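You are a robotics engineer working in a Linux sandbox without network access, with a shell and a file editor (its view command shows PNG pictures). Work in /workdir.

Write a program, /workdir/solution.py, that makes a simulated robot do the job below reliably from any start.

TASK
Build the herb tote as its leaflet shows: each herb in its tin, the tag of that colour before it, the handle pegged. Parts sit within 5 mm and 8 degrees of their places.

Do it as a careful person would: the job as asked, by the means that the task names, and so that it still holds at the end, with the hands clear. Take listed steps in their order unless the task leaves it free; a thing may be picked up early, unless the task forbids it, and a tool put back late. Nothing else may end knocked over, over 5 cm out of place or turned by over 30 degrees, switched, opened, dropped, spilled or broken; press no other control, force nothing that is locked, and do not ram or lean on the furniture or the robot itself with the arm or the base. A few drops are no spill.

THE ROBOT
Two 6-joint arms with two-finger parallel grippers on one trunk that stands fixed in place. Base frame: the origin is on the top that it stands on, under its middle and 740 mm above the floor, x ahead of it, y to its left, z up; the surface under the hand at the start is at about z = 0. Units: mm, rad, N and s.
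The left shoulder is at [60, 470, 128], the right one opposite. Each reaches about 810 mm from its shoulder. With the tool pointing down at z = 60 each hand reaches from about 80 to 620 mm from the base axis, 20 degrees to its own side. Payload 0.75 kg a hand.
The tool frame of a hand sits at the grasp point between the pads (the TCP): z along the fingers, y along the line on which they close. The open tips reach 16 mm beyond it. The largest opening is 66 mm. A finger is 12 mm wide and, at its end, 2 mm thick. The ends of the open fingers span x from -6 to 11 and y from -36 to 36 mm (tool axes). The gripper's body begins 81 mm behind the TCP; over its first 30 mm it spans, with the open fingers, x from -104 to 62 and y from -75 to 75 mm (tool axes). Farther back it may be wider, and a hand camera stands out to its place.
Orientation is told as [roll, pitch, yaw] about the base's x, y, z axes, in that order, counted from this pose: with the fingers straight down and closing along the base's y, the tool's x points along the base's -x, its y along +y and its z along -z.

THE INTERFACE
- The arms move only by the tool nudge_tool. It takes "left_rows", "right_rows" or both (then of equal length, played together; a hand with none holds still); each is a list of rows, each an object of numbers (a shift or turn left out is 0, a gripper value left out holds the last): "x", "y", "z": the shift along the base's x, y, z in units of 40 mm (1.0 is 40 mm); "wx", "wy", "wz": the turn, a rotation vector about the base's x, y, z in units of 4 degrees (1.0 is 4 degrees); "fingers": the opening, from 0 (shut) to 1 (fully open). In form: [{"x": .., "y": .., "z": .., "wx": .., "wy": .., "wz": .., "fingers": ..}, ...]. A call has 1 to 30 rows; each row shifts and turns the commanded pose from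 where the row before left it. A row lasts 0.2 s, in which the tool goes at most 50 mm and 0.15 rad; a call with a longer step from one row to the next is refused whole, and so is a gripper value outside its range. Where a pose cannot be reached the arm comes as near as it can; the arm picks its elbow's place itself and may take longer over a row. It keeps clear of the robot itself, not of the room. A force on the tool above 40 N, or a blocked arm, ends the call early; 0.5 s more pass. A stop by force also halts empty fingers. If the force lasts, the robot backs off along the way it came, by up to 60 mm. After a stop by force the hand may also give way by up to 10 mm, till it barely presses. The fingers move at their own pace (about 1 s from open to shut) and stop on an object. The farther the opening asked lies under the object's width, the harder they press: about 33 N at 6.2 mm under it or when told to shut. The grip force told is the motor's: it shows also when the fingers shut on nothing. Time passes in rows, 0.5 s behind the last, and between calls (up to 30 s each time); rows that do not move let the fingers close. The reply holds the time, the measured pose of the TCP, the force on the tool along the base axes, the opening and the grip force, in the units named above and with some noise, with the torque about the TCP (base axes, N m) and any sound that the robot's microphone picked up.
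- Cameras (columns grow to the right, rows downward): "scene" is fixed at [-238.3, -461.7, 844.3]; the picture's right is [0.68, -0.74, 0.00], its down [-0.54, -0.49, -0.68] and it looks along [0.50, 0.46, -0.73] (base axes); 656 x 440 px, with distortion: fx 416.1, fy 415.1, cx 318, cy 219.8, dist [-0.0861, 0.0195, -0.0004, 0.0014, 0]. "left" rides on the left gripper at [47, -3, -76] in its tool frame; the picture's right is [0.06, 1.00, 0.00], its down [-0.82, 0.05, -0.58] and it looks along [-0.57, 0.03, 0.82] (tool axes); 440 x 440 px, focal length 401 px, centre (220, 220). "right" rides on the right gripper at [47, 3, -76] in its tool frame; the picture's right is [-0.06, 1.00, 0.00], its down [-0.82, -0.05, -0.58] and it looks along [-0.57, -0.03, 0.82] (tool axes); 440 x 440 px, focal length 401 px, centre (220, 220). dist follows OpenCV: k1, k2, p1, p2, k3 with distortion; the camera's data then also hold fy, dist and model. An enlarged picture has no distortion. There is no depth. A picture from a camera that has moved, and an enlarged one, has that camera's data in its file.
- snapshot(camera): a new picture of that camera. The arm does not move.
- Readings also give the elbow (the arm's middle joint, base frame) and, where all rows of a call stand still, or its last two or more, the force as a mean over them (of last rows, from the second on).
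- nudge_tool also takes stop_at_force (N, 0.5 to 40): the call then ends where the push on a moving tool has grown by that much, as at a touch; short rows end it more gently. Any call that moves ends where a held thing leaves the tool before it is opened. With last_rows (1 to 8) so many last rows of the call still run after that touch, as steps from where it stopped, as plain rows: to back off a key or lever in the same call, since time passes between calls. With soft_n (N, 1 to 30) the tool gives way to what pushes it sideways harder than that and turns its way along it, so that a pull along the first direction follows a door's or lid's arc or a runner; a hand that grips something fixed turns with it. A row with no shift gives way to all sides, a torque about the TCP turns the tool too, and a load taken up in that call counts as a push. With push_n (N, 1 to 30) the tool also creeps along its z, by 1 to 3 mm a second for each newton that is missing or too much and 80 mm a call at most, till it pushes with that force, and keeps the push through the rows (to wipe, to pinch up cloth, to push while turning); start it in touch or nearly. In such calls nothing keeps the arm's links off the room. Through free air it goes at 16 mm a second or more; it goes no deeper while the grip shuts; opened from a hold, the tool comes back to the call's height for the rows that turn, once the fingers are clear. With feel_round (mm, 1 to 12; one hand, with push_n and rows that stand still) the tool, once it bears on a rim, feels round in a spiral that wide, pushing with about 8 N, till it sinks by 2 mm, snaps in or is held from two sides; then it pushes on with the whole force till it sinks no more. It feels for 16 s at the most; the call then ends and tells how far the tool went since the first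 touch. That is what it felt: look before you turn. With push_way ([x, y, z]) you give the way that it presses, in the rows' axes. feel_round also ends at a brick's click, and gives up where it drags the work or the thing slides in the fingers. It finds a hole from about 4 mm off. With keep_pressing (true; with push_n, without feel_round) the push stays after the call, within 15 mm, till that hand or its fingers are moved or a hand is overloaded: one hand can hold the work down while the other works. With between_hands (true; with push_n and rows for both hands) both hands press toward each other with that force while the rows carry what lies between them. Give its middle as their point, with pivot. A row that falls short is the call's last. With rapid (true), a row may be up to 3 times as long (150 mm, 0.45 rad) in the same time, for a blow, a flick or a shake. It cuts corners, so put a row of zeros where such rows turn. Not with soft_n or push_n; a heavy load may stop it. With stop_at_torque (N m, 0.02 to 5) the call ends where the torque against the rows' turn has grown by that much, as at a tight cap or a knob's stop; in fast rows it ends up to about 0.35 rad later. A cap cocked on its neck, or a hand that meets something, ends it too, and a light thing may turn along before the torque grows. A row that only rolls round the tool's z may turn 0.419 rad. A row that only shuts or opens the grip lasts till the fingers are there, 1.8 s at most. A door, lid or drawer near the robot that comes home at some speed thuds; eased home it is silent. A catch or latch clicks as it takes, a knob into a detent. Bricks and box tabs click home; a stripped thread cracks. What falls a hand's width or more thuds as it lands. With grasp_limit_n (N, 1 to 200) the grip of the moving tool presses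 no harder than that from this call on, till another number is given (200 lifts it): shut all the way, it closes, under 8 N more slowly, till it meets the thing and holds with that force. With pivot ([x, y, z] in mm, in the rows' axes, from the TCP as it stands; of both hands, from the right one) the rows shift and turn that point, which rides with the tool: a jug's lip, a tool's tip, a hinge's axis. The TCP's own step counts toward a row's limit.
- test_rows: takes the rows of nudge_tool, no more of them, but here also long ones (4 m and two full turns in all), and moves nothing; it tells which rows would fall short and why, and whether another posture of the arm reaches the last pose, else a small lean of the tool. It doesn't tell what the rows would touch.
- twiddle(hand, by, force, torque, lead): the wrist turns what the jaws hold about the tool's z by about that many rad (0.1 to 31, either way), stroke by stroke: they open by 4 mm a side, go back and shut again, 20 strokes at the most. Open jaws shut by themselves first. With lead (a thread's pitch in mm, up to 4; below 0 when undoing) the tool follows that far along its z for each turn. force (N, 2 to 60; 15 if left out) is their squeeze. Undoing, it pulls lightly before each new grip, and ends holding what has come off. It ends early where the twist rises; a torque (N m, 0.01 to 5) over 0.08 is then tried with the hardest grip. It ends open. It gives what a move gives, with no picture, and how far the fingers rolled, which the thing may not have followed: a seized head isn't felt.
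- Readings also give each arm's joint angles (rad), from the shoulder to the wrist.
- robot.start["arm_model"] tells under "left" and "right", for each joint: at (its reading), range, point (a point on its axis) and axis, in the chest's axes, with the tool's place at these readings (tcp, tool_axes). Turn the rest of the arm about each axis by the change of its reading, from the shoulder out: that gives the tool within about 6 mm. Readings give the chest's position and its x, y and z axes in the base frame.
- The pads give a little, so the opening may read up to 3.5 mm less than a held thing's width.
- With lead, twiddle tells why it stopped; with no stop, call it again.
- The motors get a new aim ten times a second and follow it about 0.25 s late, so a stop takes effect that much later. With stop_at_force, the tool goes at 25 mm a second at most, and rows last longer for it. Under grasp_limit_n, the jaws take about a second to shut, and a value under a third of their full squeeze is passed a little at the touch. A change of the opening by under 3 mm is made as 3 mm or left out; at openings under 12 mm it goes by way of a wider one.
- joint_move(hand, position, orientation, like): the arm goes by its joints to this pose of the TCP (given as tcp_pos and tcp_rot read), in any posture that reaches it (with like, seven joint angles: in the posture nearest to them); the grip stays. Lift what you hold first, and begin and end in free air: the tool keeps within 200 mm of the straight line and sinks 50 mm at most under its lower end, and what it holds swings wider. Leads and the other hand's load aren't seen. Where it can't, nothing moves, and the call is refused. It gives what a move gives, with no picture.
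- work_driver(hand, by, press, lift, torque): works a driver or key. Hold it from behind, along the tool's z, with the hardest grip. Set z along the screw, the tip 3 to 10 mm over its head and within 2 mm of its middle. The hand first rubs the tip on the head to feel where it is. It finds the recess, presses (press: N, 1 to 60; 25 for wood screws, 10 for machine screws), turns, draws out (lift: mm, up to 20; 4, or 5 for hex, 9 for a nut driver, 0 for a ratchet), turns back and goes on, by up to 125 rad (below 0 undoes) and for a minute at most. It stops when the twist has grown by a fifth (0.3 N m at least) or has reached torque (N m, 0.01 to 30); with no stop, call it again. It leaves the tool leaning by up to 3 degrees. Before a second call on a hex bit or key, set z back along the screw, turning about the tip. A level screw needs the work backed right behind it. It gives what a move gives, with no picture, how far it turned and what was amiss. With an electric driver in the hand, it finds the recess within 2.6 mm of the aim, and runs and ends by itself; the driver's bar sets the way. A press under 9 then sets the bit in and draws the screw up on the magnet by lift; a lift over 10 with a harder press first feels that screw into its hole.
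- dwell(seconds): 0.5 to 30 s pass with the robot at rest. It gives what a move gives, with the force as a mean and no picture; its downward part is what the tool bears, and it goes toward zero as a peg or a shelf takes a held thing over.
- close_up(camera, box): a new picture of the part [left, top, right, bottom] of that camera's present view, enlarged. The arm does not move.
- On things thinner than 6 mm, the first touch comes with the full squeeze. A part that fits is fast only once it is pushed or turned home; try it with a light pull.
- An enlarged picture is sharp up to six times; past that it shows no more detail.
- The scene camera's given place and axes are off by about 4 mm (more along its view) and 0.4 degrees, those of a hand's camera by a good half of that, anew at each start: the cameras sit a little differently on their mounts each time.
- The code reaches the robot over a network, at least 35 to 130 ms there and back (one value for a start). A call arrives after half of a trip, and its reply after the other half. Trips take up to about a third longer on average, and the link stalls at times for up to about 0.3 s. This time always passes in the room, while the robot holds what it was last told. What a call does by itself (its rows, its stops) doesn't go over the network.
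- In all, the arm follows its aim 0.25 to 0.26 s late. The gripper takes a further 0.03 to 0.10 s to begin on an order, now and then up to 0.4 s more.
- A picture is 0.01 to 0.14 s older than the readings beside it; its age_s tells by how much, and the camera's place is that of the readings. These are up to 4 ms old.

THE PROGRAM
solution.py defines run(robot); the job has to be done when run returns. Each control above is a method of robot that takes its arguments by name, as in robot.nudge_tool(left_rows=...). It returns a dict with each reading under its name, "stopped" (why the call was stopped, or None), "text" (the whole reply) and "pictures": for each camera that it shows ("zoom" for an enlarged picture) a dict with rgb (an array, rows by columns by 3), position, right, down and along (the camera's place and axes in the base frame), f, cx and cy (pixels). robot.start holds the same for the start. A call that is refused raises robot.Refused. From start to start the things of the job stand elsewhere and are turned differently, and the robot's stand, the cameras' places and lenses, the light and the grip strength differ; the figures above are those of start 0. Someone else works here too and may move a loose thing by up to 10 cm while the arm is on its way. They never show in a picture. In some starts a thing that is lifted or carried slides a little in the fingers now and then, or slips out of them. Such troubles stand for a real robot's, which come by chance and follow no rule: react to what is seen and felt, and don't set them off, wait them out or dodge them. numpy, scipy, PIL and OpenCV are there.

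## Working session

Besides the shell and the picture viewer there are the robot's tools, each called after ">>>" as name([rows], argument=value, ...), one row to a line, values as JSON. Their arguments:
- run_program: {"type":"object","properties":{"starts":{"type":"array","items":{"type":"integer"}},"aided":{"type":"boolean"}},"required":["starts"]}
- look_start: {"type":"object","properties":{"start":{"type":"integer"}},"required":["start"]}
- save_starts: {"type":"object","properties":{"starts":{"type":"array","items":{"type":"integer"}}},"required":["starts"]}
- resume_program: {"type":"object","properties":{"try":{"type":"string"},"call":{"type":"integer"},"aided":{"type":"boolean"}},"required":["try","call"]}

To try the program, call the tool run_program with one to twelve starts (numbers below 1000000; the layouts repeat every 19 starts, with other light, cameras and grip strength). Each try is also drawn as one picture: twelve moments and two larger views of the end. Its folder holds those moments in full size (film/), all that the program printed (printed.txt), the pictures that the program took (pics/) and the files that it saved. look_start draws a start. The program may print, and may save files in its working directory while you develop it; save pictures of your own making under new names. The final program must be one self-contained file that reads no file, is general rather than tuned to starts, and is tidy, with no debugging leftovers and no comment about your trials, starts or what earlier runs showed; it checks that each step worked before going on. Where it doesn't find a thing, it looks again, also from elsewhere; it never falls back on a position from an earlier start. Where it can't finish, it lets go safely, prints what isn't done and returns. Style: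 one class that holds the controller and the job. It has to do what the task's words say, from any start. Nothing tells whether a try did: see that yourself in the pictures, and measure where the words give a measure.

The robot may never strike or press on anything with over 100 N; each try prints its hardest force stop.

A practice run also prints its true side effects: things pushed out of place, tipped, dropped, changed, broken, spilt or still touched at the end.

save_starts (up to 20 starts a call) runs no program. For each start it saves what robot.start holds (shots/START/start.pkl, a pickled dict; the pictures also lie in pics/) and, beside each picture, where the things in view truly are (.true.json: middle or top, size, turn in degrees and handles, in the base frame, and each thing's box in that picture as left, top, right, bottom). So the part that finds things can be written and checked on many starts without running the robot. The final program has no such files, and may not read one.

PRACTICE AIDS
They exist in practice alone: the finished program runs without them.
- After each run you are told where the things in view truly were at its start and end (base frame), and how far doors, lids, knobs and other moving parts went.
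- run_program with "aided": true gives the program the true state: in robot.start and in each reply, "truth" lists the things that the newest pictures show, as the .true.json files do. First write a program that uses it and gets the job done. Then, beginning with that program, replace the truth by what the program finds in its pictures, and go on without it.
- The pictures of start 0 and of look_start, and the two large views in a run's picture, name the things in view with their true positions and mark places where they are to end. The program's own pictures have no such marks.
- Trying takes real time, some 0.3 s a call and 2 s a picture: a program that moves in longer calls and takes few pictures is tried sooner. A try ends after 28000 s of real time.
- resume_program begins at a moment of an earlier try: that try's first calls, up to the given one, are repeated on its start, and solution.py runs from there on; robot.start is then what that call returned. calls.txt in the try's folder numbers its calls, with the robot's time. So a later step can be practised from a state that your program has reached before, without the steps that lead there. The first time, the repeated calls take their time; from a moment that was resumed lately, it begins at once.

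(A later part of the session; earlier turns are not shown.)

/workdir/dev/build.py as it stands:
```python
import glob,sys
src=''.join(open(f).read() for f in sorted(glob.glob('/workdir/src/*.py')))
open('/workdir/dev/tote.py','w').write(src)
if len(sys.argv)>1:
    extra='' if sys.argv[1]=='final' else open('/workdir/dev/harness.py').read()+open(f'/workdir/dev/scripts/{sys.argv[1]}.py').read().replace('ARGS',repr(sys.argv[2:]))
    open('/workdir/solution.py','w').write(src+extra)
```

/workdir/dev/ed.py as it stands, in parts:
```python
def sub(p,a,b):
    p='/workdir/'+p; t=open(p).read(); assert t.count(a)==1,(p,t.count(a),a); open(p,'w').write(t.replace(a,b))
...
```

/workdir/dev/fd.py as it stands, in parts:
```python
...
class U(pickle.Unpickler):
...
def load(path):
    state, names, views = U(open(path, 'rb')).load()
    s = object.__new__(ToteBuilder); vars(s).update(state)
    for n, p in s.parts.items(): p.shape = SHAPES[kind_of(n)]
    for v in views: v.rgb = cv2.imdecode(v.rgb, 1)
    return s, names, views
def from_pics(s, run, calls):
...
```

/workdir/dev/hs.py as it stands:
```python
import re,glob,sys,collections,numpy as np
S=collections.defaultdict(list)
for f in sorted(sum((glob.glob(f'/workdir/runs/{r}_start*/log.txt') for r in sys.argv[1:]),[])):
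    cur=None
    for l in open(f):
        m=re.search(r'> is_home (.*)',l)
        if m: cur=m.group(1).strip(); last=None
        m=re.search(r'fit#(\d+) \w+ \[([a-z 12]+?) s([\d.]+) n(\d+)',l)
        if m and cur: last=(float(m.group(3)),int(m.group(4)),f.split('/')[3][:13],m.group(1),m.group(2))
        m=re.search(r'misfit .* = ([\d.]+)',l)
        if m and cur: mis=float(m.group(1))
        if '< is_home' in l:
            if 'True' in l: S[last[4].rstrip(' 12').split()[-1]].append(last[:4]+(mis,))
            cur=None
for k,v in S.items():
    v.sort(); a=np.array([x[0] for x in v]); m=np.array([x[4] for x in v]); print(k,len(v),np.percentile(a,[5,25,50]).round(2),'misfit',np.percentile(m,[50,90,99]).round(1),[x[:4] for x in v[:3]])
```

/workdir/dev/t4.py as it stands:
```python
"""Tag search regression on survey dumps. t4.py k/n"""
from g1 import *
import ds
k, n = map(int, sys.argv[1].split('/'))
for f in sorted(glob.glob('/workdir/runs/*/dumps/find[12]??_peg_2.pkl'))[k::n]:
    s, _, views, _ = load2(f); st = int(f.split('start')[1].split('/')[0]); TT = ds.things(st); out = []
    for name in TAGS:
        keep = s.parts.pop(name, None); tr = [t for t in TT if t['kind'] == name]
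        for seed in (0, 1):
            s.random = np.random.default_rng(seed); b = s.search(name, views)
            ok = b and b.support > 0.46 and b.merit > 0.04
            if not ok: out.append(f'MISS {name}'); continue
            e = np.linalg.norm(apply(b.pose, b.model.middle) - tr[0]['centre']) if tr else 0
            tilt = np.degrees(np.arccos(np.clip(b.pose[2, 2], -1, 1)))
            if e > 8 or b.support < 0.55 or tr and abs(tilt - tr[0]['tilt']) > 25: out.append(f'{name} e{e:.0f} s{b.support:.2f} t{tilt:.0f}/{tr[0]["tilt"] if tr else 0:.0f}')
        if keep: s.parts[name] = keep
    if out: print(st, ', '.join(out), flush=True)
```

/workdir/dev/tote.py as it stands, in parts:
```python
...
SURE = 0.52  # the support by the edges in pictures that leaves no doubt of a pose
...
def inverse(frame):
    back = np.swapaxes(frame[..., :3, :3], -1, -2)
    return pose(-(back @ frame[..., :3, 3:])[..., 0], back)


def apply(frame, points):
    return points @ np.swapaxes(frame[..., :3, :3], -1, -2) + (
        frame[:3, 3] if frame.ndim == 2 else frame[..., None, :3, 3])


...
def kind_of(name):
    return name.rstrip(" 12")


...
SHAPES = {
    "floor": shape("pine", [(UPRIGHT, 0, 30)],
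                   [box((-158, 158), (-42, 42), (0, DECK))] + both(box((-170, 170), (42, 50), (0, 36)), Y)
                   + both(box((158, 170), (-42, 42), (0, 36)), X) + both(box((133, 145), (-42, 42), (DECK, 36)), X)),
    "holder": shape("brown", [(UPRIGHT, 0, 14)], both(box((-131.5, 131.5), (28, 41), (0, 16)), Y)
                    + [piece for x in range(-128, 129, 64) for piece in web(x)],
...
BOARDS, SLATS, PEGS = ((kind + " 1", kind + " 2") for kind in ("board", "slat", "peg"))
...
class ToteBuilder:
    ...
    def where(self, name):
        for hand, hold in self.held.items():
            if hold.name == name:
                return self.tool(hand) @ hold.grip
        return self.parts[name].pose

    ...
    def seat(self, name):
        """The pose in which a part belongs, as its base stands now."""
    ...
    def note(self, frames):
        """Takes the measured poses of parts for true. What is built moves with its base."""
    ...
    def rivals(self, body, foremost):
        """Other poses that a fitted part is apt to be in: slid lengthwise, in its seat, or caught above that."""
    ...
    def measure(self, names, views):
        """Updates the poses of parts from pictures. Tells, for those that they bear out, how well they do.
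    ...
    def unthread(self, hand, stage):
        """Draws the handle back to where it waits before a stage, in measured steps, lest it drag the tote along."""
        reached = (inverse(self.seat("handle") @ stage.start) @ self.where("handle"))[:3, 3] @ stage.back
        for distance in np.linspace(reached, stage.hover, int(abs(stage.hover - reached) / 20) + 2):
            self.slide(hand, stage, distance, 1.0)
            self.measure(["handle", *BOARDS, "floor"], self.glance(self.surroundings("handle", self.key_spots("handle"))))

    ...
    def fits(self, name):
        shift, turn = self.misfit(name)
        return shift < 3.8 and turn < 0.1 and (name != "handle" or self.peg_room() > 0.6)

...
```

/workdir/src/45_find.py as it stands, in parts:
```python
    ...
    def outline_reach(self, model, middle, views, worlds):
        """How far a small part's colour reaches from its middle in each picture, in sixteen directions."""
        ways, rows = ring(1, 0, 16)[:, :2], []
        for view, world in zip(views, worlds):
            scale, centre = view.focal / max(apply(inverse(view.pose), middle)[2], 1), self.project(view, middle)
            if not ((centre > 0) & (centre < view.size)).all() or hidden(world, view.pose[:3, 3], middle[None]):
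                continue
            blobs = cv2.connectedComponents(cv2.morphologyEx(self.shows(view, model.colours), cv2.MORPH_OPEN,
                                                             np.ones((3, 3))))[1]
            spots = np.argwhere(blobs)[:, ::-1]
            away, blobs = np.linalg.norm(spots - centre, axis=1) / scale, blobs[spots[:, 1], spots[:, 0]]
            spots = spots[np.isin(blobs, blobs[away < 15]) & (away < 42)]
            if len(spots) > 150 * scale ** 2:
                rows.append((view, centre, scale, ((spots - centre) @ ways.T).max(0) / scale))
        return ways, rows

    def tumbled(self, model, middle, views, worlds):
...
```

View /workdir/view/a.png

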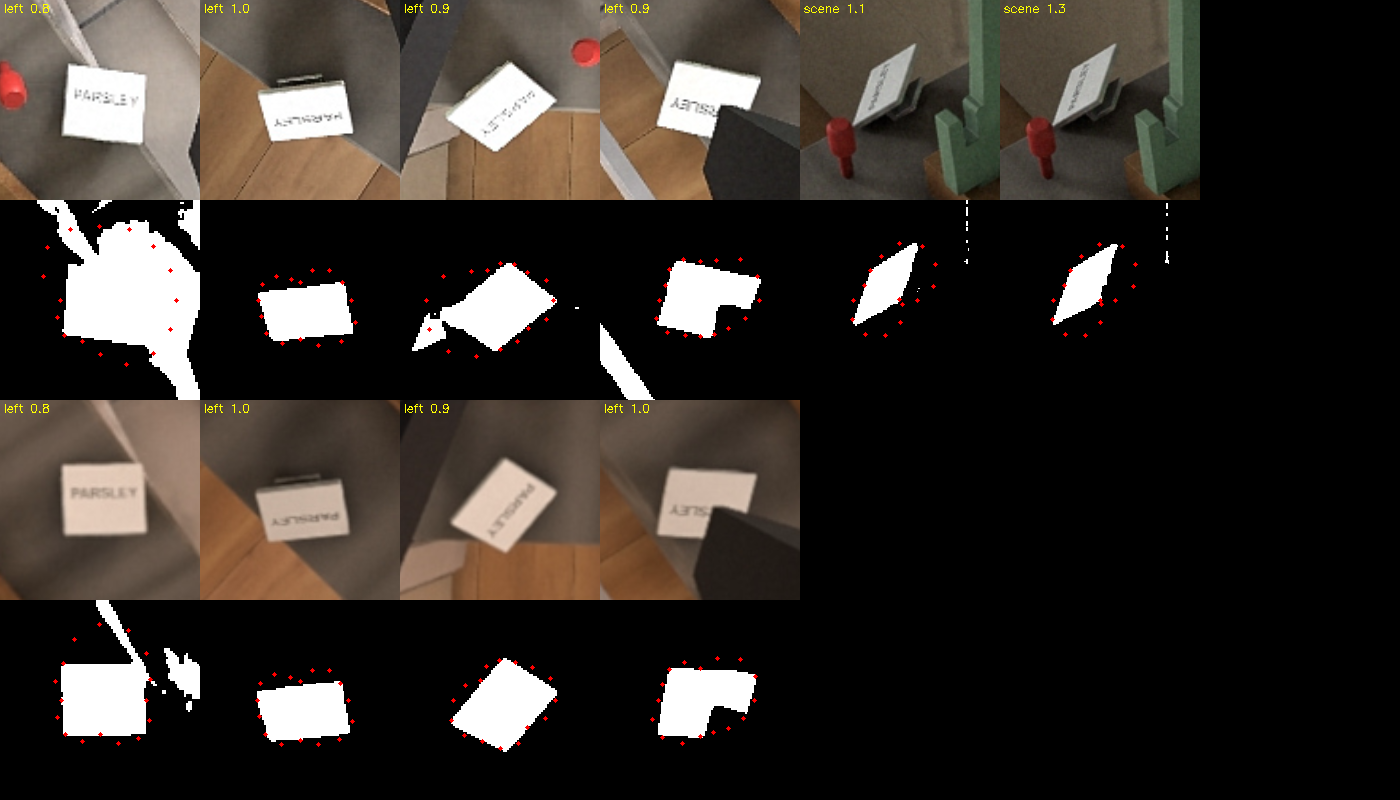

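```bash
cd /workdir/dev; export OMP_NUM_THREADS=1; r(){ (python3 t4.py 0/2 > /tmp/a.txt 2>&1 & python3 t4.py 1/2 > /tmp/b.txt 2>&1; wait); cat /tmp/a.txt /tmp/b.txt; }; python3 - <<'E'
from ed import *
sub('src/45_find.py','''        return ways, rows
''','''        sound = [row for row in rows if row[3].max() < 40]
        return ways, sound if len(sound) > 2 else rows
''')
sub('src/45_find.py','''        """How far a small part's colour reaches from its middle in each picture, in sixteen directions."""''',
'''        """How far a small part's colour reaches from its middle in each picture, in sixteen directions.

        Pictures in which it runs on into the background are left out if they can be spared.
        """''')
E
cd ..; python3 dev/build.py; cd dev; echo NEW; r
```

```text
NEW
27 pink tag e9 s0.72 t126/132, pink tag e9 s0.72 t126/132
57 blue tag e5 s0.59 t160/29
26 white tag e0 s0.53 t125/0
60 white tag e0 s0.53 t92/0, white tag e0 s0.53 t90/0
```

```bash
cd /workdir/dev; export OMP_NUM_THREADS=1; cat > c2.py <<'E'
from fd import *
run='032_start70'
s=object.__new__(ToteBuilder); vars(s).update(U(open(f'/workdir/runs/{run}/ck_slat_2.pkl','rb')).load())
for n,p in s.parts.items(): p.shape=SHAPES[kind_of(n)]
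views=from_pics(s,run,list(zip([1062, 1063, 1064, 1067, 1071, 1073],['scene','left','right','right','right','right'])))[1:]
import time; t=time.time()
print(s.measure(['slat 2',*BOARDS,'floor'],views), time.time()-t); print(apply(inverse(s.seat('slat 2'))@s.where('slat 2'),np.outer((-151,151),X)), s.fits('slat 2'))
E
python3 c2.py; head -30 p2.py; (timeout 400 python3 p2.py 0 > /tmp/a.txt 2>&1 & timeout 400 python3 p2.py 1 > /tmp/b.txt 2>&1; wait); cat /tmp/a.txt /tmp/b.txt | cut -c1-250
```

```text
{'slat 2': np.float64(0.6518210211981476), 'board 1': np.float64(0.7606890468636948), 'board 2': np.float64(0.7384490391718769), 'floor': np.float64(0.7036195544111499)} 3.2132790088653564
[[-149.6    0.8    1.5]
 [ 151.8    1.6   21. ]] False
# offline dry run of the whole job: plans and routes, no pictures
from ds import *
import os
def desc(hand,g,P):
    T=P@g.tool; return f"{hand[0]} w{g.width:.0f} at{apply(g.tool,np.array([2.5,0,11])).round().astype(int).tolist()} t{np.degrees(np.arccos(-T[2,2])):.0f}".replace(', ',',')
def setup(n):
    s,*_=cal(n); s.parts,s.room=pickle.load(open(f'/workdir/dev/cache/stock{n}.pkl','rb'))
    if not any(r.corners[:,2].max()>1000 for r in s.room): s.room.append(s.wall)
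    for k,p in s.parts.items(): p.shape=SHAPES[kind_of(k)]
    for h in HANDS: s.read[h]=REST[h]-s.offset[h]
    s.bold=False
    return s
def go(s,h,T):
    q=T if T.ndim==1 else s.solve(h,T); t=time.time(); p=s.route(h,q,s.obstacles(h),hand_balls(s.width[h],s.load(h))); assert p is None or np.allclose(p[-1],q); s.pl.append(0 if p is None else (np.abs(np.diff(np.vstack([s.joints(h),p]),axis=0))@SWING).sum()/(np.abs(q-s.joints(h))@SWING+1e-9)); s.read[h]=q-s.offset[h]; s.rt.append(time.time()-t); return p is not None
def jump(s,h,T): s.read[h]=s.solve(h,T)-s.offset[h]
def dry(s,name,c,goal):
    bad=''
    for k,(h,g) in enumerate(c.steps):
        if k:
            gv=OTHER[h]; F=c.meetings[k-1]
            if F is None: return bad+'M'
            bad+='m'*(not go(s,gv,F@inverse(s.held[gv].grip)))
        s.width[h]=min(66,g.width+getattr(g,'play',16)); T=skewed(s.where(name),getattr(g,'skew',0))@g.tool
        bad+='g'*(not go(s,h,T@pose(-(STANDOFF+g.depth)*Z))); jump(s,h,T); s.width[h]=g.width
        if k:
            s.parts[name].pose=s.where(name); del s.held[gv]; jump(s,gv,s.tool(gv)@pose(-RETREAT*Z))
        s.held[h]=Record(name=name,grip=inverse(g.tool),grasp=g)
        if k: bad+='r'*(not go(s,gv,REST[gv]))
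        else: jump(s,h,pose(LIFT*Z)@T)
    cost,(w,t)=s.placings(h,name,s.present_grasp(h),goal); mv=goal.ways[w[0]].moves; T=goal.seats[t[0]]@g.tool; s.way_no=w[0]
 5 5a   1a   2a   1a   1a   1a   10a  2a   2a   2a   7a   14a  15a  4a   3a   7b   7b   1a   3a   6a   route max 0.4
22 6a   1a   2a   1a   1a   1a   1a   2a   2a   2a   3a   15a  14b  7b   7b   7b   7b   1a   3a   10a  route max 0.3
27 [1a]6a 1a   2a   1a   1a   1a   1a   2a   2a   2a   2a   14a  14b  7b   6b   6b   12c  1a   3a   7a   route max 0.3
29 [5a]5a 1a   2a   1a   1a   1a   1a   2a   2a   2a   2a   15a  14b  2a   7b   6b   7b   1a   3a   14a>3a route max 0.2
31 6a   1a   2a   1a   1a   1a   1a   2a   2a   2a   2a   14a  14b  7b   7b   8b   7b   1a   3a   7a   route max 0.3
33 6a   1a   2a   1a   1a   1a   5a   2a   2a   2a   6a   14a  14b  3a   4a   8b   6b   1a   4a   5a   route max 0.2
35 [None]5a 1a   1a   2a   1a   12a>1a 4a   13a>2a 2a   13a>2a 2a   14a  14b  15c  13c  2a   4a   1a   3a   5a   route max 0.2
37 [5a][1a]5a 1a   2a   1a   1a   1a   1a   2a   2a   2a   2a   14b  14b  7b   9b   8b   4a   1a   3a   3a   route max 0.2
39 8a   1a   2a   1a   1a   1a   1a   2a   2a   2a   6a   14a  14a  3a   7b   10b  7b   1a   3a   6a   route max 0.2
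21 5a   1a   2a   1a   1a   1a   1a   2a   2a   2a   2a   15a  14b  8b   6b   7b   7b   1a   3a   14a>3a route max 0.3
23 [1a]6a 1a   2a   1a   1a   1a   1a   2a   2a   2a   6a   14a  14b  8b   2a   8b   17b  1a   3a   6a   route max 0.1
28 [2a]5a 1a   1a   1a   1a   4a   1a   7a   2a   11a  4a   14a  14a  13c  13c  13c  13c  10a  3a   5a   route max 0.3
30 5a   1a   2a   1a   1a   1a   1a   3a   2a   2a   6a   26a  14b  9b   7b   7b   7b   1a   3a   7a   route max 0.2
32 4a   1a   2a   1a   1a   1a   1a   2a   2a   2a   2a   14b  14b  7b   6b   7b   7b   1a   3a   3a   route max 0.2
34 5a   [1a]1a 2a   1a   1a   1a   1a   2a   2a   2a   5a   14a  14b  5a   8b   6b   7b   3a   3a   6a   route max 0.2
36 5a   1a   2a   1a   1a   1a   1a   2a   2a   2a   4a   25a  14b  7b   7b   7b   7b   2a   3a   14a>3a route max 0.2
38 7a   1a   2a   1a   1a   1a   -    2a   2a   2a   6a   14a  14a  9b   7b   7b   8b   2a   3a   5a   route max 0.2
44 [4a][3a]5a 1a   2a   1a   1a   1a   1a   2a   2a   2a   3a   27b  14b  6b   8b   3a   6b   1a   3a   3a   route max 0.7
```

```bash
cd /workdir; python3 dev/build.py b; cp -r src dev/src_033
```

```text
(no output)
```

>>> run_program(starts=[77,80,81,82,83,84,85,86,88,89,90,91])

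```text
start 77: the program ran to its end; ended at 3971 s after 2076 calls; force stops 0; side effects: none; picture: runs/033_start77/film.png
truly, at the start (base frame, mm): pine tote floor middle [242.0, 52.0, 18.0], turned -86.0 degrees; four-hole tin holder middle [212.0, 418.0, 8.0], turned -92.0 degrees; green end board middle [426.0, 447.0, 115.0], turned -90.0 degrees; pine slat middle [367.0, 50.0, 22.0], turned -95.0 degrees; pink herb tag middle [398.0, 566.0, 9.0], turned -36.0 degrees; green end board middle [426.0, 382.0, 115.0], turned -90.0 degrees; pine slat middle [407.0, 46.0, 22.0], turned -95.0 degrees; chive plug middle [206.0, -302.0, 74.0], turned -89.0 degrees; basil plug middle [462.0, -206.0, 63.0], turned -97.0 degrees; blue herb tin middle [131.0, -106.0, 40.0], turned -167.0 degrees; tote handle middle [447.0, 42.0, 26.0], turned -95.0 degrees; blue herb tag middle [325.0, 536.0, 8.0], turned 172.0 degrees; red wooden peg middle [515.0, 363.0, 20.0], turned -132.0 degrees; purple sage plug middle [415.0, -302.0, 66.0], turned -106.0 degrees; yellow herb tin middle [206.0, -416.0, 40.0], turned 29.0 degrees; pink herb tin middle [346.0, -194.0, 40.0], turned 84.0 degrees
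truly, at the end (base frame, mm): pine tote floor middle [242.0, 53.0, 18.0], turned -86.0 degrees; four-hole tin holder middle [242.0, 52.0, 22.0], turned -86.0 degrees; green end board middle [253.0, -98.0, 124.0], turned -86.0 degrees; pine slat middle [285.0, 56.0, 73.0], turned -86.0 degrees; pink herb tag middle [198.0, 81.0, 89.0], turned -86.0 degrees; green end board middle [233.0, 204.0, 124.0], turned -86.0 degrees; pine slat middle [201.0, 51.0, 73.0], turned 94.0 degrees; chive plug middle [243.0, 19.0, 92.0], turned 135.0 degrees; basil plug middle [236.0, 150.0, 81.0], turned 1.0 degrees; blue herb tin middle [235.0, 148.0, 54.0], turned -148.0 degrees; tote handle middle [244.0, 51.0, 207.0], turned -86.0 degrees; blue herb tag middle [195.0, 146.0, 89.0], turned -86.0 degrees; red wooden peg middle [255.0, -116.0, 212.0], turned -130.0 degrees; purple sage plug middle [240.0, 84.0, 84.0], turned -87.0 degrees; yellow herb tin middle [244.0, 20.0, 54.0], turned -105.0 degrees; pink herb tin middle [240.0, 83.0, 54.0], turned 58.0 degrees
left: [] 2076

start 80: the program ran to its end; ended at 3911 s after 2002 calls; force stops 0; side effects: none; picture: runs/033_start80/film.png
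truly, at the start (base frame, mm): pine tote floor middle [275.0, 57.0, 18.0], turned -84.0 degrees; four-hole tin holder middle [277.0, 425.0, 8.0], turned -90.0 degrees; green end board middle [459.0, 488.0, 115.0], turned -92.0 degrees; pine slat middle [395.0, 86.0, 22.0], turned -98.0 degrees; pink herb tag middle [288.0, 380.0, 15.0], turned -136.0 degrees; green end board middle [457.0, 423.0, 115.0], turned -92.0 degrees; pine slat middle [435.0, 81.0, 22.0], turned -98.0 degrees; chive plug middle [452.0, -319.0, 74.0], turned -93.0 degrees; basil plug middle [379.0, -396.0, 63.0], turned 125.0 degrees; blue herb tin middle [121.0, 27.0, 40.0], turned -95.0 degrees; tote handle middle [472.0, 21.0, 26.0], turned 87.0 degrees; blue herb tag middle [605.0, 435.0, 9.0], turned -121.0 degrees; red wooden peg middle [546.0, 535.0, 20.0], turned -160.0 degrees; purple sage plug middle [335.0, -161.0, 66.0], turned -176.0 degrees; red wooden peg middle [193.0, 282.0, 20.0], turned 23.0 degrees; yellow herb tin middle [86.0, -152.0, 40.0], turned -25.0 degrees
truly, at the end (base frame, mm): pine tote floor middle [275.0, 58.0, 18.0], turned -84.0 degrees; four-hole tin holder middle [276.0, 59.0, 22.0], turned -84.0 degrees; green end board middle [260.0, 208.0, 124.0], turned -84.0 degrees; pine slat middle [234.0, 53.0, 73.0], turned -84.0 degrees; pink herb tag middle [229.0, 85.0, 89.0], turned -84.0 degrees; green end board middle [291.0, -92.0, 124.0], turned -84.0 degrees; pine slat middle [318.0, 62.0, 73.0], turned -84.0 degrees; chive plug middle [278.0, 27.0, 92.0], turned -135.0 degrees; basil plug middle [266.0, 155.0, 81.0], turned -139.0 degrees; tote handle middle [276.0, 58.0, 207.0], turned 96.0 degrees; blue herb tag middle [222.0, 148.0, 89.0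], turned -84.0 degrees; red wooden peg middle [259.0, 224.0, 212.0], turned 162.0 degrees; purple sage plug middle [275.0, 92.0, 84.0], turned 159.0 degrees; red wooden peg middle [294.0, -108.0, 212.0], turned -105.0 degrees; yellow herb tin middle [280.0, 27.0, 54.0], turned 101.0 degrees; pink herb tin middle [273.0, 91.0, 54.0], turned 39.0 degrees
left: [] 2002

start 81: the program ran to its end; ended at 5132 s after 2620 calls; force stops 0; side effects: none; picture: runs/033_start81/film.png
truly, at the start (base frame, mm): pine tote floor middle [299.0, 104.0, 18.0], turned -93.0 degrees; four-hole tin holder middle [269.0, 435.0, 8.0], turned -90.0 degrees; green end board middle [469.0, 510.0, 115.0], turned -90.0 degrees; pine slat middle [403.0, 103.0, 22.0], turned -94.0 degrees; pink herb tag middle [319.0, 579.0, 10.0], turned 147.0 degrees; green end board middle [469.0, 445.0, 115.0], turned -90.0 degrees; pine slat middle [443.0, 100.0, 22.0], turned -94.0 degrees; chive plug middle [366.0, -320.0, 74.0], turned -147.0 degrees; basil plug middle [73.0, -60.0, 63.0], turned -94.0 degrees; blue herb tin middle [244.0, -135.0, 40.0], turned -50.0 degrees; tote handle middle [483.0, 97.0, 26.0], turned -94.0 degrees; blue herb tag middle [200.0, 327.0, 8.0], turned -103.0 degrees; red wooden peg middle [429.0, 574.0, 20.0], turned 114.0 degrees; purple sage plug middle [521.0, -186.0, 66.0], turned -43.0 degrees; red wooden peg middle [493.0, 314.0, 20.0], turned 168.0 degrees; yellow herb tin middle [107.0, -166.0, 40.0], turned -180.0 degrees
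truly, at the end (base frame, mm): pine tote floor middle [300.0, 101.0, 18.0], turned -93.0 degrees; four-hole tin holder middle [299.0, 102.0, 22.0], turned -93.0 degrees; green end board middle [308.0, 252.0, 124.0], turned -93.0 degrees; pine slat middle [343.0, 99.0, 73.0], turned 87.0 degrees; pink herb tag middle [258.0, 134.0, 89.0], turned -93.0 degrees; green end board middle [293.0, -50.0, 124.0], turned -93.0 degrees; pine slat middle [258.0, 103.0, 73.0], turned 87.0 degrees; chive plug middle [297.0, 68.0, 92.0], turned -93.0 degrees; basil plug middle [303.0, 200.0, 81.0], turned 84.0 degrees; blue herb tin middle [303.0, 199.0, 54.0], turned 24.0 degrees; tote handle middle [301.0, 101.0, 207.0], turned -93.0 degrees; blue herb tag middle [262.0, 199.0, 89.0], turned -93.0 degrees; red wooden peg middle [292.0, -66.0, 212.0], turned 72.0 degrees; purple sage plug middle [299.0, 132.0, 84.0], turned -116.0 degrees; red wooden peg middle [311.0, 267.0, 212.0], turned -63.0 degrees; yellow herb tin middle [298.0, 69.0, 54.0], turned -168.0 degrees
1945 peg 1 it would not go in
2249 peg 1 it would not go in
left: [] 2620

start 82: the program ran to its end; ended at 4745 s after 2351 calls; force stops 0; side effects: none; picture: runs/033_start82/film.png
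truly, at the start (base frame, mm): pine tote floor middle [292.0, 5.0, 18.0], turned -90.0 degrees; four-hole tin holder middle [269.0, 335.0, 8.0], turned -90.0 degrees; green end board middle [513.0, 409.0, 115.0], turned -94.0 degrees; pine slat middle [390.0, 2.0, 22.0], turned -89.0 degrees; pink herb tag middle [208.0, 331.0, 10.0], turned -37.0 degrees; green end board middle [508.0, 345.0, 115.0], turned -94.0 degrees; pine slat middle [430.0, 2.0, 22.0], turned -89.0 degrees; chive plug middle [404.0, -223.0, 74.0], turned 82.0 degrees; basil plug middle [328.0, -375.0, 63.0], turned -102.0 degrees; blue herb tin middle [475.0, -307.0, 40.0], turned 153.0 degrees; tote handle middle [470.0, 3.0, 26.0], turned -89.0 degrees; blue herb tag middle [203.0, 408.0, 9.0], turned -8.0 degrees; red wooden peg middle [463.0, 464.0, 20.0], turned 169.0 degrees; purple sage plug middle [151.0, -73.0, 66.0], turned 89.0 degrees; red wooden peg middle [199.0, 17.0, 20.0], turned 70.0 degrees; yellow herb tin middle [211.0, -281.0, 40.0], turned -63.0 degrees
truly, at the end (base frame, mm): pine tote floor middle [283.0, 7.0, 18.0], turned -89.0 degrees; four-hole tin holder middle [282.0, 6.0, 22.0], turned -89.0 degrees; green end board middle [286.0, -145.0, 124.0], turned -89.0 degrees; pine slat middle [326.0, 7.0, 73.0], turned -89.0 degrees; pink herb tag middle [240.0, 37.0, 89.0], turned -89.0 degrees; green end board middle [281.0, 158.0, 124.0], turned 91.0 degrees; pine slat middle [242.0, 6.0, 73.0], turned 91.0 degrees; chive plug middle [283.0, -28.0, 92.0], turned 4.0 degrees; basil plug middle [283.0, 102.0, 81.0], turned -19.0 degrees; blue herb tin middle [282.0, 102.0, 54.0], turned 155.0 degrees; tote handle middle [283.0, 5.0, 207.0], turned -89.0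 degrees; blue herb tag middle [240.0, 100.0, 89.0], turned -89.0 degrees; purple sage plug middle [283.0, 37.0, 84.0], turned 89.0 degrees; red wooden peg middle [286.0, -163.0, 212.0], turned 175.0 degrees; yellow herb tin middle [283.0, -27.0, 54.0], turned 75.0 degrees; pink herb tin middle [282.0, 37.0, 54.0], turned 150.0 degrees
337 board 1 it was lost from sight
356 board 1 it was lost from sight
364 board 1 it was lost from sight
508 board 2 it did not come to rest in its place
2246 blue tag it did not come to rest in its place
2258 blue tag it did not come to rest in its place
left: [] 2351

start 83: the program ran to its end; ended at 3720 s after 1906 calls; force stops 0; side effects: none; picture: runs/033_start83/film.png
truly, at the start (base frame, mm): pine tote floor middle [308.0, 4.0, 18.0], turned -87.0 degrees; four-hole tin holder middle [275.0, 326.0, 8.0], turned -87.0 degrees; green end board middle [458.0, 402.0, 115.0], turned -84.0 degrees; pine slat middle [404.0, -6.0, 22.0], turned -90.0 degrees; pink herb tag middle [208.0, 363.0, 8.0], turned -94.0 degrees; green end board middle [465.0, 337.0, 115.0], turned -84.0 degrees; pine slat middle [444.0, -6.0, 22.0], turned -90.0 degrees; chive plug middle [468.0, -242.0, 74.0], turned -148.0 degrees; basil plug middle [167.0, -333.0, 63.0], turned -25.0 degrees; blue herb tin middle [288.0, -459.0, 40.0], turned 127.0 degrees; tote handle middle [484.0, -6.0, 26.0], turned -90.0 degrees; blue herb tag middle [140.0, 234.0, 9.0], turned 133.0 degrees; red wooden peg middle [480.0, 483.0, 20.0], turned -84.0 degrees; purple sage plug middle [262.0, -269.0, 66.0], turned 161.0 degrees; red wooden peg middle [123.0, 54.0, 20.0], turned 41.0 degrees; yellow herb tin middle [342.0, -219.0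, 40.0], turned 98.0 degrees
truly, at the end (base frame, mm): pine tote floor middle [310.0, 5.0, 18.0], turned -87.0 degrees; four-hole tin holder middle [309.0, 4.0, 22.0], turned 93.0 degrees; green end board middle [319.0, -146.0, 124.0], turned -87.0 degrees; pine slat middle [353.0, 8.0, 73.0], turned -87.0 degrees; pink herb tag middle [265.0, 36.0, 89.0], turned -87.0 degrees; green end board middle [302.0, 156.0, 124.0], turned -87.0 degrees; pine slat middle [268.0, 2.0, 73.0], turned -87.0 degrees; chive plug middle [311.0, -27.0, 92.0], turned 153.0 degrees; basil plug middle [302.0, 100.0, 81.0], turned 62.0 degrees; blue herb tin middle [303.0, 100.0, 54.0], turned 71.0 degrees; tote handle middle [311.0, 4.0, 207.0], turned -87.0 degrees; blue herb tag middle [263.0, 99.0, 89.0], turned -87.0 degrees; red wooden peg middle [302.0, 170.0, 212.0], turned -73.0 degrees; purple sage plug middle [307.0, 35.0, 84.0], turned 38.0 degrees; red wooden peg middle [320.0, -162.0, 212.0], turned 16.0 degrees; yellow herb tin middle [310.0, -28.0, 54.0], turned 176.0 degrees
left: [] 1906

start 84: the program ran to its end; ended at 5613 s after 3280 calls; force stops 0; side effects: none; picture: runs/033_start84/film.png
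truly, at the start (base frame, mm): pine tote floor middle [195.0, 14.0, 18.0], turned 122.0 degrees; four-hole tin holder middle [256.0, 340.0, 8.0], turned -91.0 degrees; green end board middle [469.0, 410.0, 115.0], turned -90.0 degrees; pine slat middle [364.0, -5.0, 22.0], turned -88.0 degrees; pink herb tag middle [584.0, 386.0, 9.0], turned -3.0 degrees; green end board middle [469.0, 345.0, 115.0], turned -90.0 degrees; pine slat middle [404.0, -4.0, 22.0], turned -88.0 degrees; chive plug middle [417.0, -391.0, 74.0], turned 101.0 degrees; basil plug middle [314.0, -507.0, 63.0], turned -39.0 degrees; blue herb tin middle [139.0, -316.0, 40.0], turned -23.0 degrees; tote handle middle [444.0, -2.0, 26.0], turned -88.0 degrees; blue herb tag middle [379.0, 504.0, 9.0], turned 75.0 degrees; red wooden peg middle [577.0, 239.0, 20.0], turned -52.0 degrees; purple sage plug middle [570.0, -305.0, 66.0], turned -160.0 degrees; red wooden peg middle [174.0, 248.0, 20.0], turned -63.0 degrees; yellow herb tin middle [257.0, -331.0, 40.0], turned -39.0 degrees
truly, at the end (base frame, mm): pine tote floor middle [195.0, 15.0, 18.0], turned 122.0 degrees; four-hole tin holder middle [195.0, 13.0, 22.0], turned -58.0 degrees; green end board middle [274.0, -113.0, 124.0], turned -58.0 degrees; pine slat middle [230.0, 37.0, 73.0], turned 122.0 degrees; pink herb tag middle [143.0, 18.0, 89.0], turned -58.0 degrees; green end board middle [115.0, 143.0, 124.0], turned 122.0 degrees; pine slat middle [159.0, -7.0, 73.0], turned 122.0 degrees; chive plug middle [210.0, -16.0, 92.0], turned -105.0 degrees; basil plug middle [144.0, 97.0, 81.0], turned -122.0 degrees; blue herb tin middle [144.0, 96.0, 54.0], turned -140.0 degrees; tote handle middle [193.0, 17.0, 207.0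], turned -58.0 degrees; blue herb tag middle [108.0, 75.0, 89.0], turned -58.0 degrees; red wooden peg middle [282.0, -124.0, 212.0], turned -10.0 degrees; purple sage plug middle [178.0, 40.0, 84.0], turned -90.0 degrees; red wooden peg middle [104.0, 158.0, 212.0], turned 75.0 degrees; yellow herb tin middle [211.0, -15.0, 54.0], turned 82.0 degrees
1459 slat 2 it would not go in
1822 slat 2 it would not go in
2494 white tag it was not found
2569 white tag it was not found
2643 white tag it was not found
left: [] 3280

start 85: the program ran to its end; ended at 3680 s after 1950 calls; force stops 0; side effects: none; picture: runs/033_start85/film.png
truly, at the start (base frame, mm): pine tote floor middle [262.0, 178.0, 18.0], turned -90.0 degrees; four-hole tin holder middle [269.0, 535.0, 8.0], turned -90.0 degrees; green end board middle [472.0, 638.0, 115.0], turned -93.0 degrees; pine slat middle [404.0, 195.0, 22.0], turned -87.0 degrees; pink herb tag middle [168.0, 563.0, 9.0], turned 71.0 degrees; green end board middle [468.0, 573.0, 115.0], turned -93.0 degrees; pine slat middle [444.0, 197.0, 22.0], turned -87.0 degrees; chive plug middle [583.0, -67.0, 74.0], turned -82.0 degrees; basil plug middle [115.0, -277.0, 63.0], turned 38.0 degrees; blue herb tin middle [287.0, -132.0, 40.0], turned -115.0 degrees; tote handle middle [520.0, 154.0, 9.0], turned -89.0 degrees; blue herb tag middle [596.0, 630.0, 9.0], turned -63.0 degrees; purple sage plug middle [523.0, -181.0, 66.0], turned -31.0 degrees; red wooden peg middle [334.0, 693.0, 20.0], turned -176.0 degrees; yellow herb tin middle [408.0, -215.0, 40.0], turned -43.0 degrees; pink herb tin middle [107.0, 61.0, 40.0], turned 115.0 degrees
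truly, at the end (base frame, mm): pine tote floor middle [263.0, 180.0, 18.0], turned -90.0 degrees; four-hole tin holder middle [262.0, 179.0, 22.0], turned -91.0 degrees; green end board middle [264.0, 331.0, 124.0], turned -90.0 degrees; pine slat middle [305.0, 180.0, 73.0], turned 89.0 degrees; pink herb tag middle [221.0, 212.0, 89.0], turned -91.0 degrees; green end board middle [261.0, 28.0, 124.0], turned -90.0 degrees; pine slat middle [221.0, 180.0, 73.0], turned -91.0 degrees; chive plug middle [263.0, 146.0, 92.0], turned -141.0 degrees; basil plug middle [264.0, 277.0, 81.0], turned 112.0 degrees; tote handle middle [263.0, 179.0, 207.0], turned 89.0 degrees; red wooden peg middle [261.0, 12.0, 212.0], turned -167.0 degrees; purple sage plug middle [263.0, 211.0, 84.0], turned 24.0 degrees; yellow herb tin middle [262.0, 147.0, 54.0], turned 15.0 degrees; pink herb tin middle [263.0, 212.0, 54.0], turned 115.0 degrees; yellow herb tag middle [219.0, 146.0, 89.0], turned -91.0 degrees; white herb tin middle [262.0, 83.0, 54.0], turned 44.0 degrees
left: [] 1950

start 86: the program ran to its end; ended at 4351 s after 2231 calls; force stops 0; side effects: none; picture: runs/033_start86/film.png
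truly, at the start (base frame, mm): pine tote floor middle [284.0, 0.0, 18.0], turned -90.0 degrees; four-hole tin holder middle [272.0, 377.0, 8.0], turned -91.0 degrees; green end board middle [475.0, 411.0, 115.0], turned -87.0 degrees; pine slat middle [409.0, -15.0, 22.0], turned -86.0 degrees; pink herb tag middle [509.0, 475.0, 9.0], turned -149.0 degrees; green end board middle [478.0, 346.0, 115.0], turned -87.0 degrees; pine slat middle [449.0, -12.0, 22.0], turned -86.0 degrees; chive plug middle [560.0, -365.0, 74.0], turned -76.0 degrees; basil plug middle [356.0, -457.0, 63.0], turned -123.0 degrees; blue herb tin middle [58.0, -285.0, 40.0], turned 65.0 degrees; tote handle middle [489.0, -10.0, 26.0], turned -86.0 degrees; red wooden peg middle [612.0, 298.0, 20.0], turned -34.0 degrees; purple sage plug middle [455.0, -238.0, 66.0], turned -173.0 degrees; red wooden peg middle [288.0, 204.0, 20.0], turned -49.0 degrees; yellow herb tin middle [131.0, -92.0, 40.0], turned 150.0 degrees; pink herb tin middle [193.0, -233.0, 40.0], turned 130.0 degrees
truly, at the end (base frame, mm): pine tote floor middle [327.0, -57.0, 18.0], turned -89.0 degrees; four-hole tin holder middle [326.0, -58.0, 22.0], turned -89.0 degrees; green end board middle [329.0, -208.0, 124.0], turned -89.0 degrees; pine slat middle [369.0, -56.0, 73.0], turned 91.0 degrees; pink herb tag middle [285.0, -28.0, 89.0], turned -89.0 degrees; green end board middle [325.0, 95.0, 124.0], turned -89.0 degrees; pine slat middle [285.0, -57.0, 73.0], turned -89.0 degrees; chive plug middle [325.0, -92.0, 92.0], turned -1.0 degrees; basil plug middle [325.0, 41.0, 81.0], turned -179.0 degrees; blue herb tin middle [325.0, 40.0, 54.0], turned -81.0 degrees; tote handle middle [327.0, -58.0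, 207.0], turned -90.0 degrees; blue herb tag middle [282.0, 41.0, 89.0], turned -89.0 degrees; red wooden peg middle [329.0, -226.0, 212.0], turned 141.0 degrees; purple sage plug middle [326.0, -26.0, 84.0], turned 122.0 degrees; red wooden peg middle [326.0, 108.0, 212.0], turned -134.0 degrees; yellow herb tin middle [325.0, -90.0, 54.0], turned -61.0 degrees
206 holder its place was lost from sight
left: [] 2231

start 88: the program ran to its end; ended at 4229 s after 2122 calls; force stops 0; side effects: ht tag0 on the floor; picture: runs/033_start88/film.png
truly, at the start (base frame, mm): pine tote floor middle [206.0, 26.0, 18.0], turned 124.0 degrees; four-hole tin holder middle [109.0, 280.0, 8.0], turned -170.0 degrees; green end board middle [462.0, 398.0, 115.0], turned -89.0 degrees; pine slat middle [390.0, -11.0, 22.0], turned -89.0 degrees; pink herb tag middle [223.0, 420.0, 9.0], turned -10.0 degrees; green end board middle [464.0, 333.0, 115.0], turned -89.0 degrees; pine slat middle [430.0, -11.0, 22.0], turned -89.0 degrees; chive plug middle [478.0, -333.0, 74.0], turned -167.0 degrees; basil plug middle [377.0, -328.0, 63.0], turned -57.0 degrees; tote handle middle [470.0, -10.0, 26.0], turned -89.0 degrees; blue herb tag middle [430.0, 482.0, 9.0], turned 119.0 degrees; red wooden peg middle [274.0, 482.0, 20.0], turned -131.0 degrees; purple sage plug middle [414.0, -237.0, 66.0], turned -100.0 degrees; red wooden peg middle [578.0, 263.0, 20.0], turned -9.0 degrees; yellow herb tin middle [310.0, -226.0, 40.0], turned 100.0 degrees; pink herb tin middle [200.0, -202.0, 40.0], turned -15.0 degrees
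truly, at the end (base frame, mm): pine tote floor middle [206.0, 26.0, 18.0], turned 124.0 degrees; four-hole tin holder middle [206.0, 25.0, 22.0], turned 124.0 degrees; green end board middle [292.0, -99.0, 124.0], turned -56.0 degrees; pine slat middle [242.0, 50.0, 73.0], turned -56.0 degrees; pink herb tag middle [153.0, 29.0, 89.0], turned -56.0 degrees; green end board middle [121.0, 152.0, 124.0], turned 124.0 degrees; pine slat middle [171.0, 3.0, 73.0], turned -56.0 degrees; chive plug middle [223.0, -3.0, 92.0], turned -104.0 degrees; basil plug middle [153.0, 102.0, 81.0], turned 74.0 degrees; blue herb tin middle [152.0, 103.0, 54.0], turned -5.0 degrees; tote handle middle [470.0, -10.0, 26.0], turned -89.0 degrees; blue herb tag middle [243.0, 1213.0, -731.0], turned 149.0 degrees; red wooden peg middle [274.0, 482.0, 20.0], turned -131.0 degrees; purple sage plug middle [189.0, 50.0, 84.0], turned -158.0 degrees; red wooden peg middle [578.0, 263.0, 20.0], turned -9.0 degrees; yellow herb tin middle [223.0, -2.0, 54.0], turned -74.0 degrees
276 board 2 it slipped out of the fingers
374 board 2 it was not found
476 blue tin it has moved
1319 blue tag it was not found
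1407 blue tag it was not found
1937 blue tag it was not found
gave up 2122

start 89: the program ran to its end; ended at 4728 s after 2569 calls; force stops 0; side effects: none; picture: runs/033_start89/film.png
truly, at the start (base frame, mm): pine tote floor middle [190.0, -6.0, 18.0], turned 89.0 degrees; four-hole tin holder middle [268.0, 328.0, 8.0], turned -89.0 degrees; green end board middle [494.0, 433.0, 115.0], turned -86.0 degrees; pine slat middle [402.0, 21.0, 22.0], turned -90.0 degrees; pink herb tag middle [166.0, 359.0, 9.0], turned 86.0 degrees; green end board middle [498.0, 368.0, 115.0], turned -86.0 degrees; pine slat middle [442.0, 21.0, 22.0], turned -90.0 degrees; chive plug middle [474.0, -441.0, 74.0], turned -74.0 degrees; basil plug middle [324.0, -489.0, 63.0], turned 52.0 degrees; blue herb tin middle [444.0, -256.0, 40.0], turned 89.0 degrees; tote handle middle [482.0, 21.0, 26.0], turned -90.0 degrees; blue herb tag middle [343.0, 518.0, 9.0], turned -51.0 degrees; purple sage plug middle [321.0, 14.0, 66.0], turned -127.0 degrees; red wooden peg middle [412.0, 496.0, 20.0], turned -163.0 degrees; yellow herb tin middle [522.0, -345.0, 40.0], turned 178.0 degrees; pink herb tin middle [317.0, -198.0, 40.0], turned -161.0 degrees
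truly, at the end (base frame, mm): pine tote floor middle [196.0, -46.0, 18.0], turned 92.0 degrees; four-hole tin holder middle [197.0, -46.0, 22.0], turned 92.0 degrees; green end board middle [202.0, -197.0, 124.0], turned -88.0 degrees; pine slat middle [239.0, -45.0, 73.0], turned -88.0 degrees; pink herb tag middle [154.0, -18.0, 89.0], turned -88.0 degrees; green end board middle [192.0, 105.0, 124.0], turned -88.0 degrees; pine slat middle [155.0, -47.0, 73.0], turned -88.0 degrees; chive plug middle [200.0, -78.0, 92.0], turned 45.0 degrees; basil plug middle [192.0, 52.0, 81.0], turned -54.0 degrees; blue herb tin middle [192.0, 50.0, 54.0], turned 46.0 degrees; tote handle middle [198.0, -47.0, 207.0], turned -88.0 degrees; blue herb tag middle [152.0, 46.0, 89.0], turned -88.0 degrees; red wooden peg middle [204.0, -213.0, 212.0], turned 10.0 degrees; purple sage plug middle [197.0, -14.0, 84.0], turned -78.0 degrees; red wooden peg middle [192.0, 120.0, 212.0], turned -161.0 degrees; yellow herb tin middle [199.0, -78.0, 54.0], turned -166.0 degrees
1017 slat 2 it was lost from sight
1028 slat 2 it was lost from sight
1040 slat 2 it was lost from sight
1570 slat 2 it would not go in
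left: [] 2569

start 90: the program ran to its end; ended at 3773 s after 1943 calls; force stops 0; side effects: none; picture: runs/033_start90/film.png
truly, at the start (base frame, mm): pine tote floor middle [279.0, 101.0, 18.0], turned -90.0 degrees; four-hole tin holder middle [269.0, 435.0, 8.0], turned -90.0 degrees; green end board middle [468.0, 508.0, 115.0], turned -93.0 degrees; pine slat middle [407.0, 94.0, 22.0], turned -98.0 degrees; pink herb tag middle [322.0, 325.0, 15.0], turned 89.0 degrees; green end board middle [464.0, 443.0, 115.0], turned -93.0 degrees; pine slat middle [447.0, 88.0, 22.0], turned -98.0 degrees; chive plug middle [79.0, -183.0, 74.0], turned -3.0 degrees; basil plug middle [396.0, -289.0, 63.0], turned -136.0 degrees; blue herb tin middle [526.0, -252.0, 40.0], turned 59.0 degrees; tote handle middle [486.0, 82.0, 26.0], turned -98.0 degrees; blue herb tag middle [206.0, 535.0, 10.0], turned -22.0 degrees; red wooden peg middle [473.0, 543.0, 24.0], turned -129.0 degrees; purple sage plug middle [488.0, -152.0, 66.0], turned 63.0 degrees; red wooden peg middle [478.0, 576.0, 20.0], turned 168.0 degrees; yellow herb tin middle [328.0, -144.0, 40.0], turned 2.0 degrees
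truly, at the end (base frame, mm): pine tote floor middle [280.0, 102.0, 18.0], turned -90.0 degrees; four-hole tin holder middle [280.0, 101.0, 22.0], turned -90.0 degrees; green end board middle [280.0, 253.0, 124.0], turned -90.0 degrees; pine slat middle [323.0, 102.0, 73.0], turned -90.0 degrees; pink herb tag middle [238.0, 136.0, 89.0], turned -90.0 degrees; green end board middle [280.0, -49.0, 124.0], turned -90.0 degrees; pine slat middle [238.0, 102.0, 73.0], turned -90.0 degrees; chive plug middle [279.0, 69.0, 92.0], turned 131.0 degrees; basil plug middle [278.0, 198.0, 81.0], turned -59.0 degrees; blue herb tin middle [279.0, 197.0, 54.0], turned 14.0 degrees; tote handle middle [280.0, 100.0, 207.0], turned -90.0 degrees; blue herb tag middle [237.0, 200.0, 89.0], turned -90.0 degrees; red wooden peg middle [281.0, 267.0, 212.0], turned -136.0 degrees; purple sage plug middle [281.0, 133.0, 84.0], turned 18.0 degrees; red wooden peg middle [279.0, -67.0, 212.0], turned 127.0 degrees; yellow herb tin middle [280.0, 70.0, 54.0], turned -42.0 degrees
left: [] 1943

start 91: the program ran to its end; ended at 3911 s after 1993 calls; force stops 0; side effects: none; picture: runs/033_start91/film.png
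truly, at the start (base frame, mm): pine tote floor middle [234.0, 50.0, 18.0], turned -90.0 degrees; four-hole tin holder middle [71.0, 223.0, 8.0], turned -118.0 degrees; green end board middle [407.0, 433.0, 115.0], turned -87.0 degrees; pine slat middle [373.0, 37.0, 22.0], turned -92.0 degrees; pink herb tag middle [333.0, 524.0, 9.0], turned -120.0 degrees; green end board middle [410.0, 368.0, 115.0], turned -87.0 degrees; pine slat middle [412.0, 36.0, 22.0], turned -92.0 degrees; chive plug middle [387.0, -213.0, 74.0], turned -148.0 degrees; basil plug middle [395.0, -335.0, 63.0], turned -109.0 degrees; blue herb tin middle [295.0, -439.0, 40.0], turned 11.0 degrees; tote handle middle [455.0, -36.0, 26.0], turned -88.0 degrees; blue herb tag middle [275.0, 382.0, 21.0], turned -132.0 degrees; red wooden peg middle [536.0, 350.0, 20.0], turned -18.0 degrees; purple sage plug middle [143.0, -115.0, 66.0], turned 83.0 degrees; red wooden peg middle [201.0, 287.0, 20.0], turned -143.0 degrees; yellow herb tin middle [32.0, -149.0, 40.0], turned 92.0 degrees
truly, at the end (base frame, mm): pine tote floor middle [234.0, 50.0, 18.0], turned -90.0 degrees; four-hole tin holder middle [233.0, 49.0, 22.0], turned -90.0 degrees; green end board middle [235.0, -101.0, 124.0], turned -90.0 degrees; pine slat middle [277.0, 50.0, 73.0], turned -90.0 degrees; pink herb tag middle [193.0, 79.0, 89.0], turned -90.0 degrees; green end board middle [235.0, 201.0, 124.0], turned -90.0 degrees; pine slat middle [193.0, 49.0, 73.0], turned -90.0 degrees; chive plug middle [234.0, 16.0, 92.0], turned -132.0 degrees; basil plug middle [234.0, 145.0, 81.0], turned -120.0 degrees; blue herb tin middle [234.0, 145.0, 54.0], turned 161.0 degrees; tote handle middle [235.0, 51.0,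 207.0], turned -90.0 degrees; blue herb tag middle [193.0, 146.0, 89.0], turned -90.0 degrees; red wooden peg middle [235.0, -116.0, 212.0], turned 168.0 degrees; purple sage plug middle [232.0, 79.0, 84.0], turned -153.0 degrees; yellow herb tin middle [233.0, 17.0, 54.0], turned -161.0 degrees; pink herb tin middle [233.0, 80.0, 54.0], turned 102.0 degrees
left: [] 1993
```

```bash
cd /workdir; f(){ awk -v a=$2 -v b=$3 '$1>=a && $1<=b' runs/033_start$1/log.txt | grep -v "settle\|fingers" | sed 's/\[floor.*//' | cut -c1-230; echo; }; f 88 245 440
```

```text
 251   47   fit#16 slrll [board 1 s0.59 n750 d[-0.1 -0.2 -0.4 -0.1 -0.2  0. ]] 
 251   47   misfit board 1 = 0.56 0.00
 251   47  < is_home True
 251   47  CHECKPOINT board 1 251
 251   47  > locate board 2
 255   48   fit#17 sl [board 2 s0.55 n384 d[-0.8 -0.7 -1.3 -0.1 -0.1  0.2]]
 255   48  misfit board 2 = 524.35 0.57
 255   48  plan board 2 give 0 (1.9, ['left w42 k0.0 at[  2.   0. 200.] z[ 0.8  0.  -0.6]'])
 255   48  > pick board 2 left 
 263   48   fit#18 l [board 2 s0.43 n62 d[-0.2  0.   1.  -0.  -0.1 -0. ]]
 266   48   fit#19 l [board 2 s0.71 n60 d[ 0.  -1.1  3.6  0.2 -0.  -0. ]]
 273   48   advance short 0.6 err [ 0.2  0.   0.9  0.3 -0.1  0.1] F [0.  1.  2.5] w 58.0
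 275   48   !! nudge_tool stopped in row 7 (left hand): the held thing left the tool; the commanded pose is now the measured one stopped in row 7 (left hand): the held thing left the tool; the commanded pose is now the measured on
 275   48   LOST board 2 [461.2 396.2 159.1]
 276   48  > locate board 2
 285   48   !! nudge_tool None heard: thud
 297   49   fit#20 sllllll [stand s0.34 n1022 d[-0.6  0.6  0.1 -0.4 -0.3 -0.3]]
 297   49   fit#21 sllllll [rail s0.65 n1785 d[ 0.5 -0.2  1.6 -0.1 -0.5 -0. ]]
 297   49   fit#22 sllllll [blue tag s0.35 n678 d[-0.4  0.7 -0.4 -0.5 -0.1  0. ]]
 297   50   fit#23 sllllll [blue tag s0.36 n674 d[-0.   0.1 -0.1 -0.1 -0.  -0.1]]
 297   50   shares blue tag 0.37 0.37 0.27
 297   50   LOST blue tag [430.4 481.4  13.3]
 297   50   fit#24 sllllll [yellow tag s0.80 n578 d[ 0.9 -0.3  1.1 -0.9  1.1  0.2]]
 297   50   fit#25 sllllll [white tag s0.55 n728 d[ 0.7  0.2 -0.7  0.3 -0.3 -0.1]]
 297   50   fit#26 sllllll [peg 2 s0.70 n290 d[-0.3 -0.1  2.4  0.  -0.8 -0. ]]
 297   55   find board 2 False
 374   69   find board 2 False
 374   69  TROUBLE board 2 it was not found
 374   69  > locate board 2
 394   70   fit#27 sllllll [stand s0.15 n977 d[-2.8  0.2 -1.4  0.2 -0.1  0. ]]
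 394   70   fit#28 sllllll [stand s0.15 n977 d[-0.3  0.  -0.2  0.  -0.  -0. ]]
 394   70   fit#29 sllllll [rail s0.57 n1701 d[ 0.1  0.2  0.2  0.1 -0.1  0. ]]
 394   71   fit#30 sllllll [yellow tag s0.75 n586 d[ 0.1  0.2  0.1  0.1 -0.5 -0.2]]
 394   71   fit#31 sllllll [white tag s0.67 n853 d[ 1.   0.3 -1.1 -0.5  0.2 -0.1]]
 394   71   fit#32 sllllll [peg 2 s0.70 n291 d[-0.3  0.5  0.7 -0.4 -0.3 -0. ]]
 394   77   find board 2 True [437.8 526.2 117.7] up [-0. -0.  1.]
 394   78   find blue tag False
 399   78   fit#33 sll [board 2 s0.58 n615 d[-0.1  0.1  0.1  0.2 -0.  -0.1]]
 399   78  misfit board 2 = 642.47 0.12
 399   78  plan board 2 give 0 (1.9, ['left w42 k0.0 at[  2.   0. 200.] z[ 0.8  0.  -0.6]'])
 399   78  > pick board 2 left 
 404   78   fit#34 l [board 2 s0.69 n62 d[ 0.7 -0.9  0.7  0.1  0.3 -0. ]]
 406   78   fit#35 l [board 2 s0.72 n62 d[ 0.4 -0.4  0.3  0.1  0.1  0. ]]
 411   78   advance short 0.9 err [-1.4 -0.2  0.5 -0.2  0.   0.1] F [-2.8 -0.4 -0.3] w 57.5
 415   78  > put board 2 left
 422   79    fit#36 slr [board 2 s0.61 n378 d[-0.3 -0.  -0.4 -0.7  0.2 -0.7]] 
 422   79   line_up board 2 = 3.37
 422   79   > insert board 2 left  0.40
 433   80     fit#37 slrrrr [board 2 s0.56 n889 d[0.2 0.5 0.7 0.1 0.2 0.3]] 
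 433   80    line_up board 2 = 4.76
```

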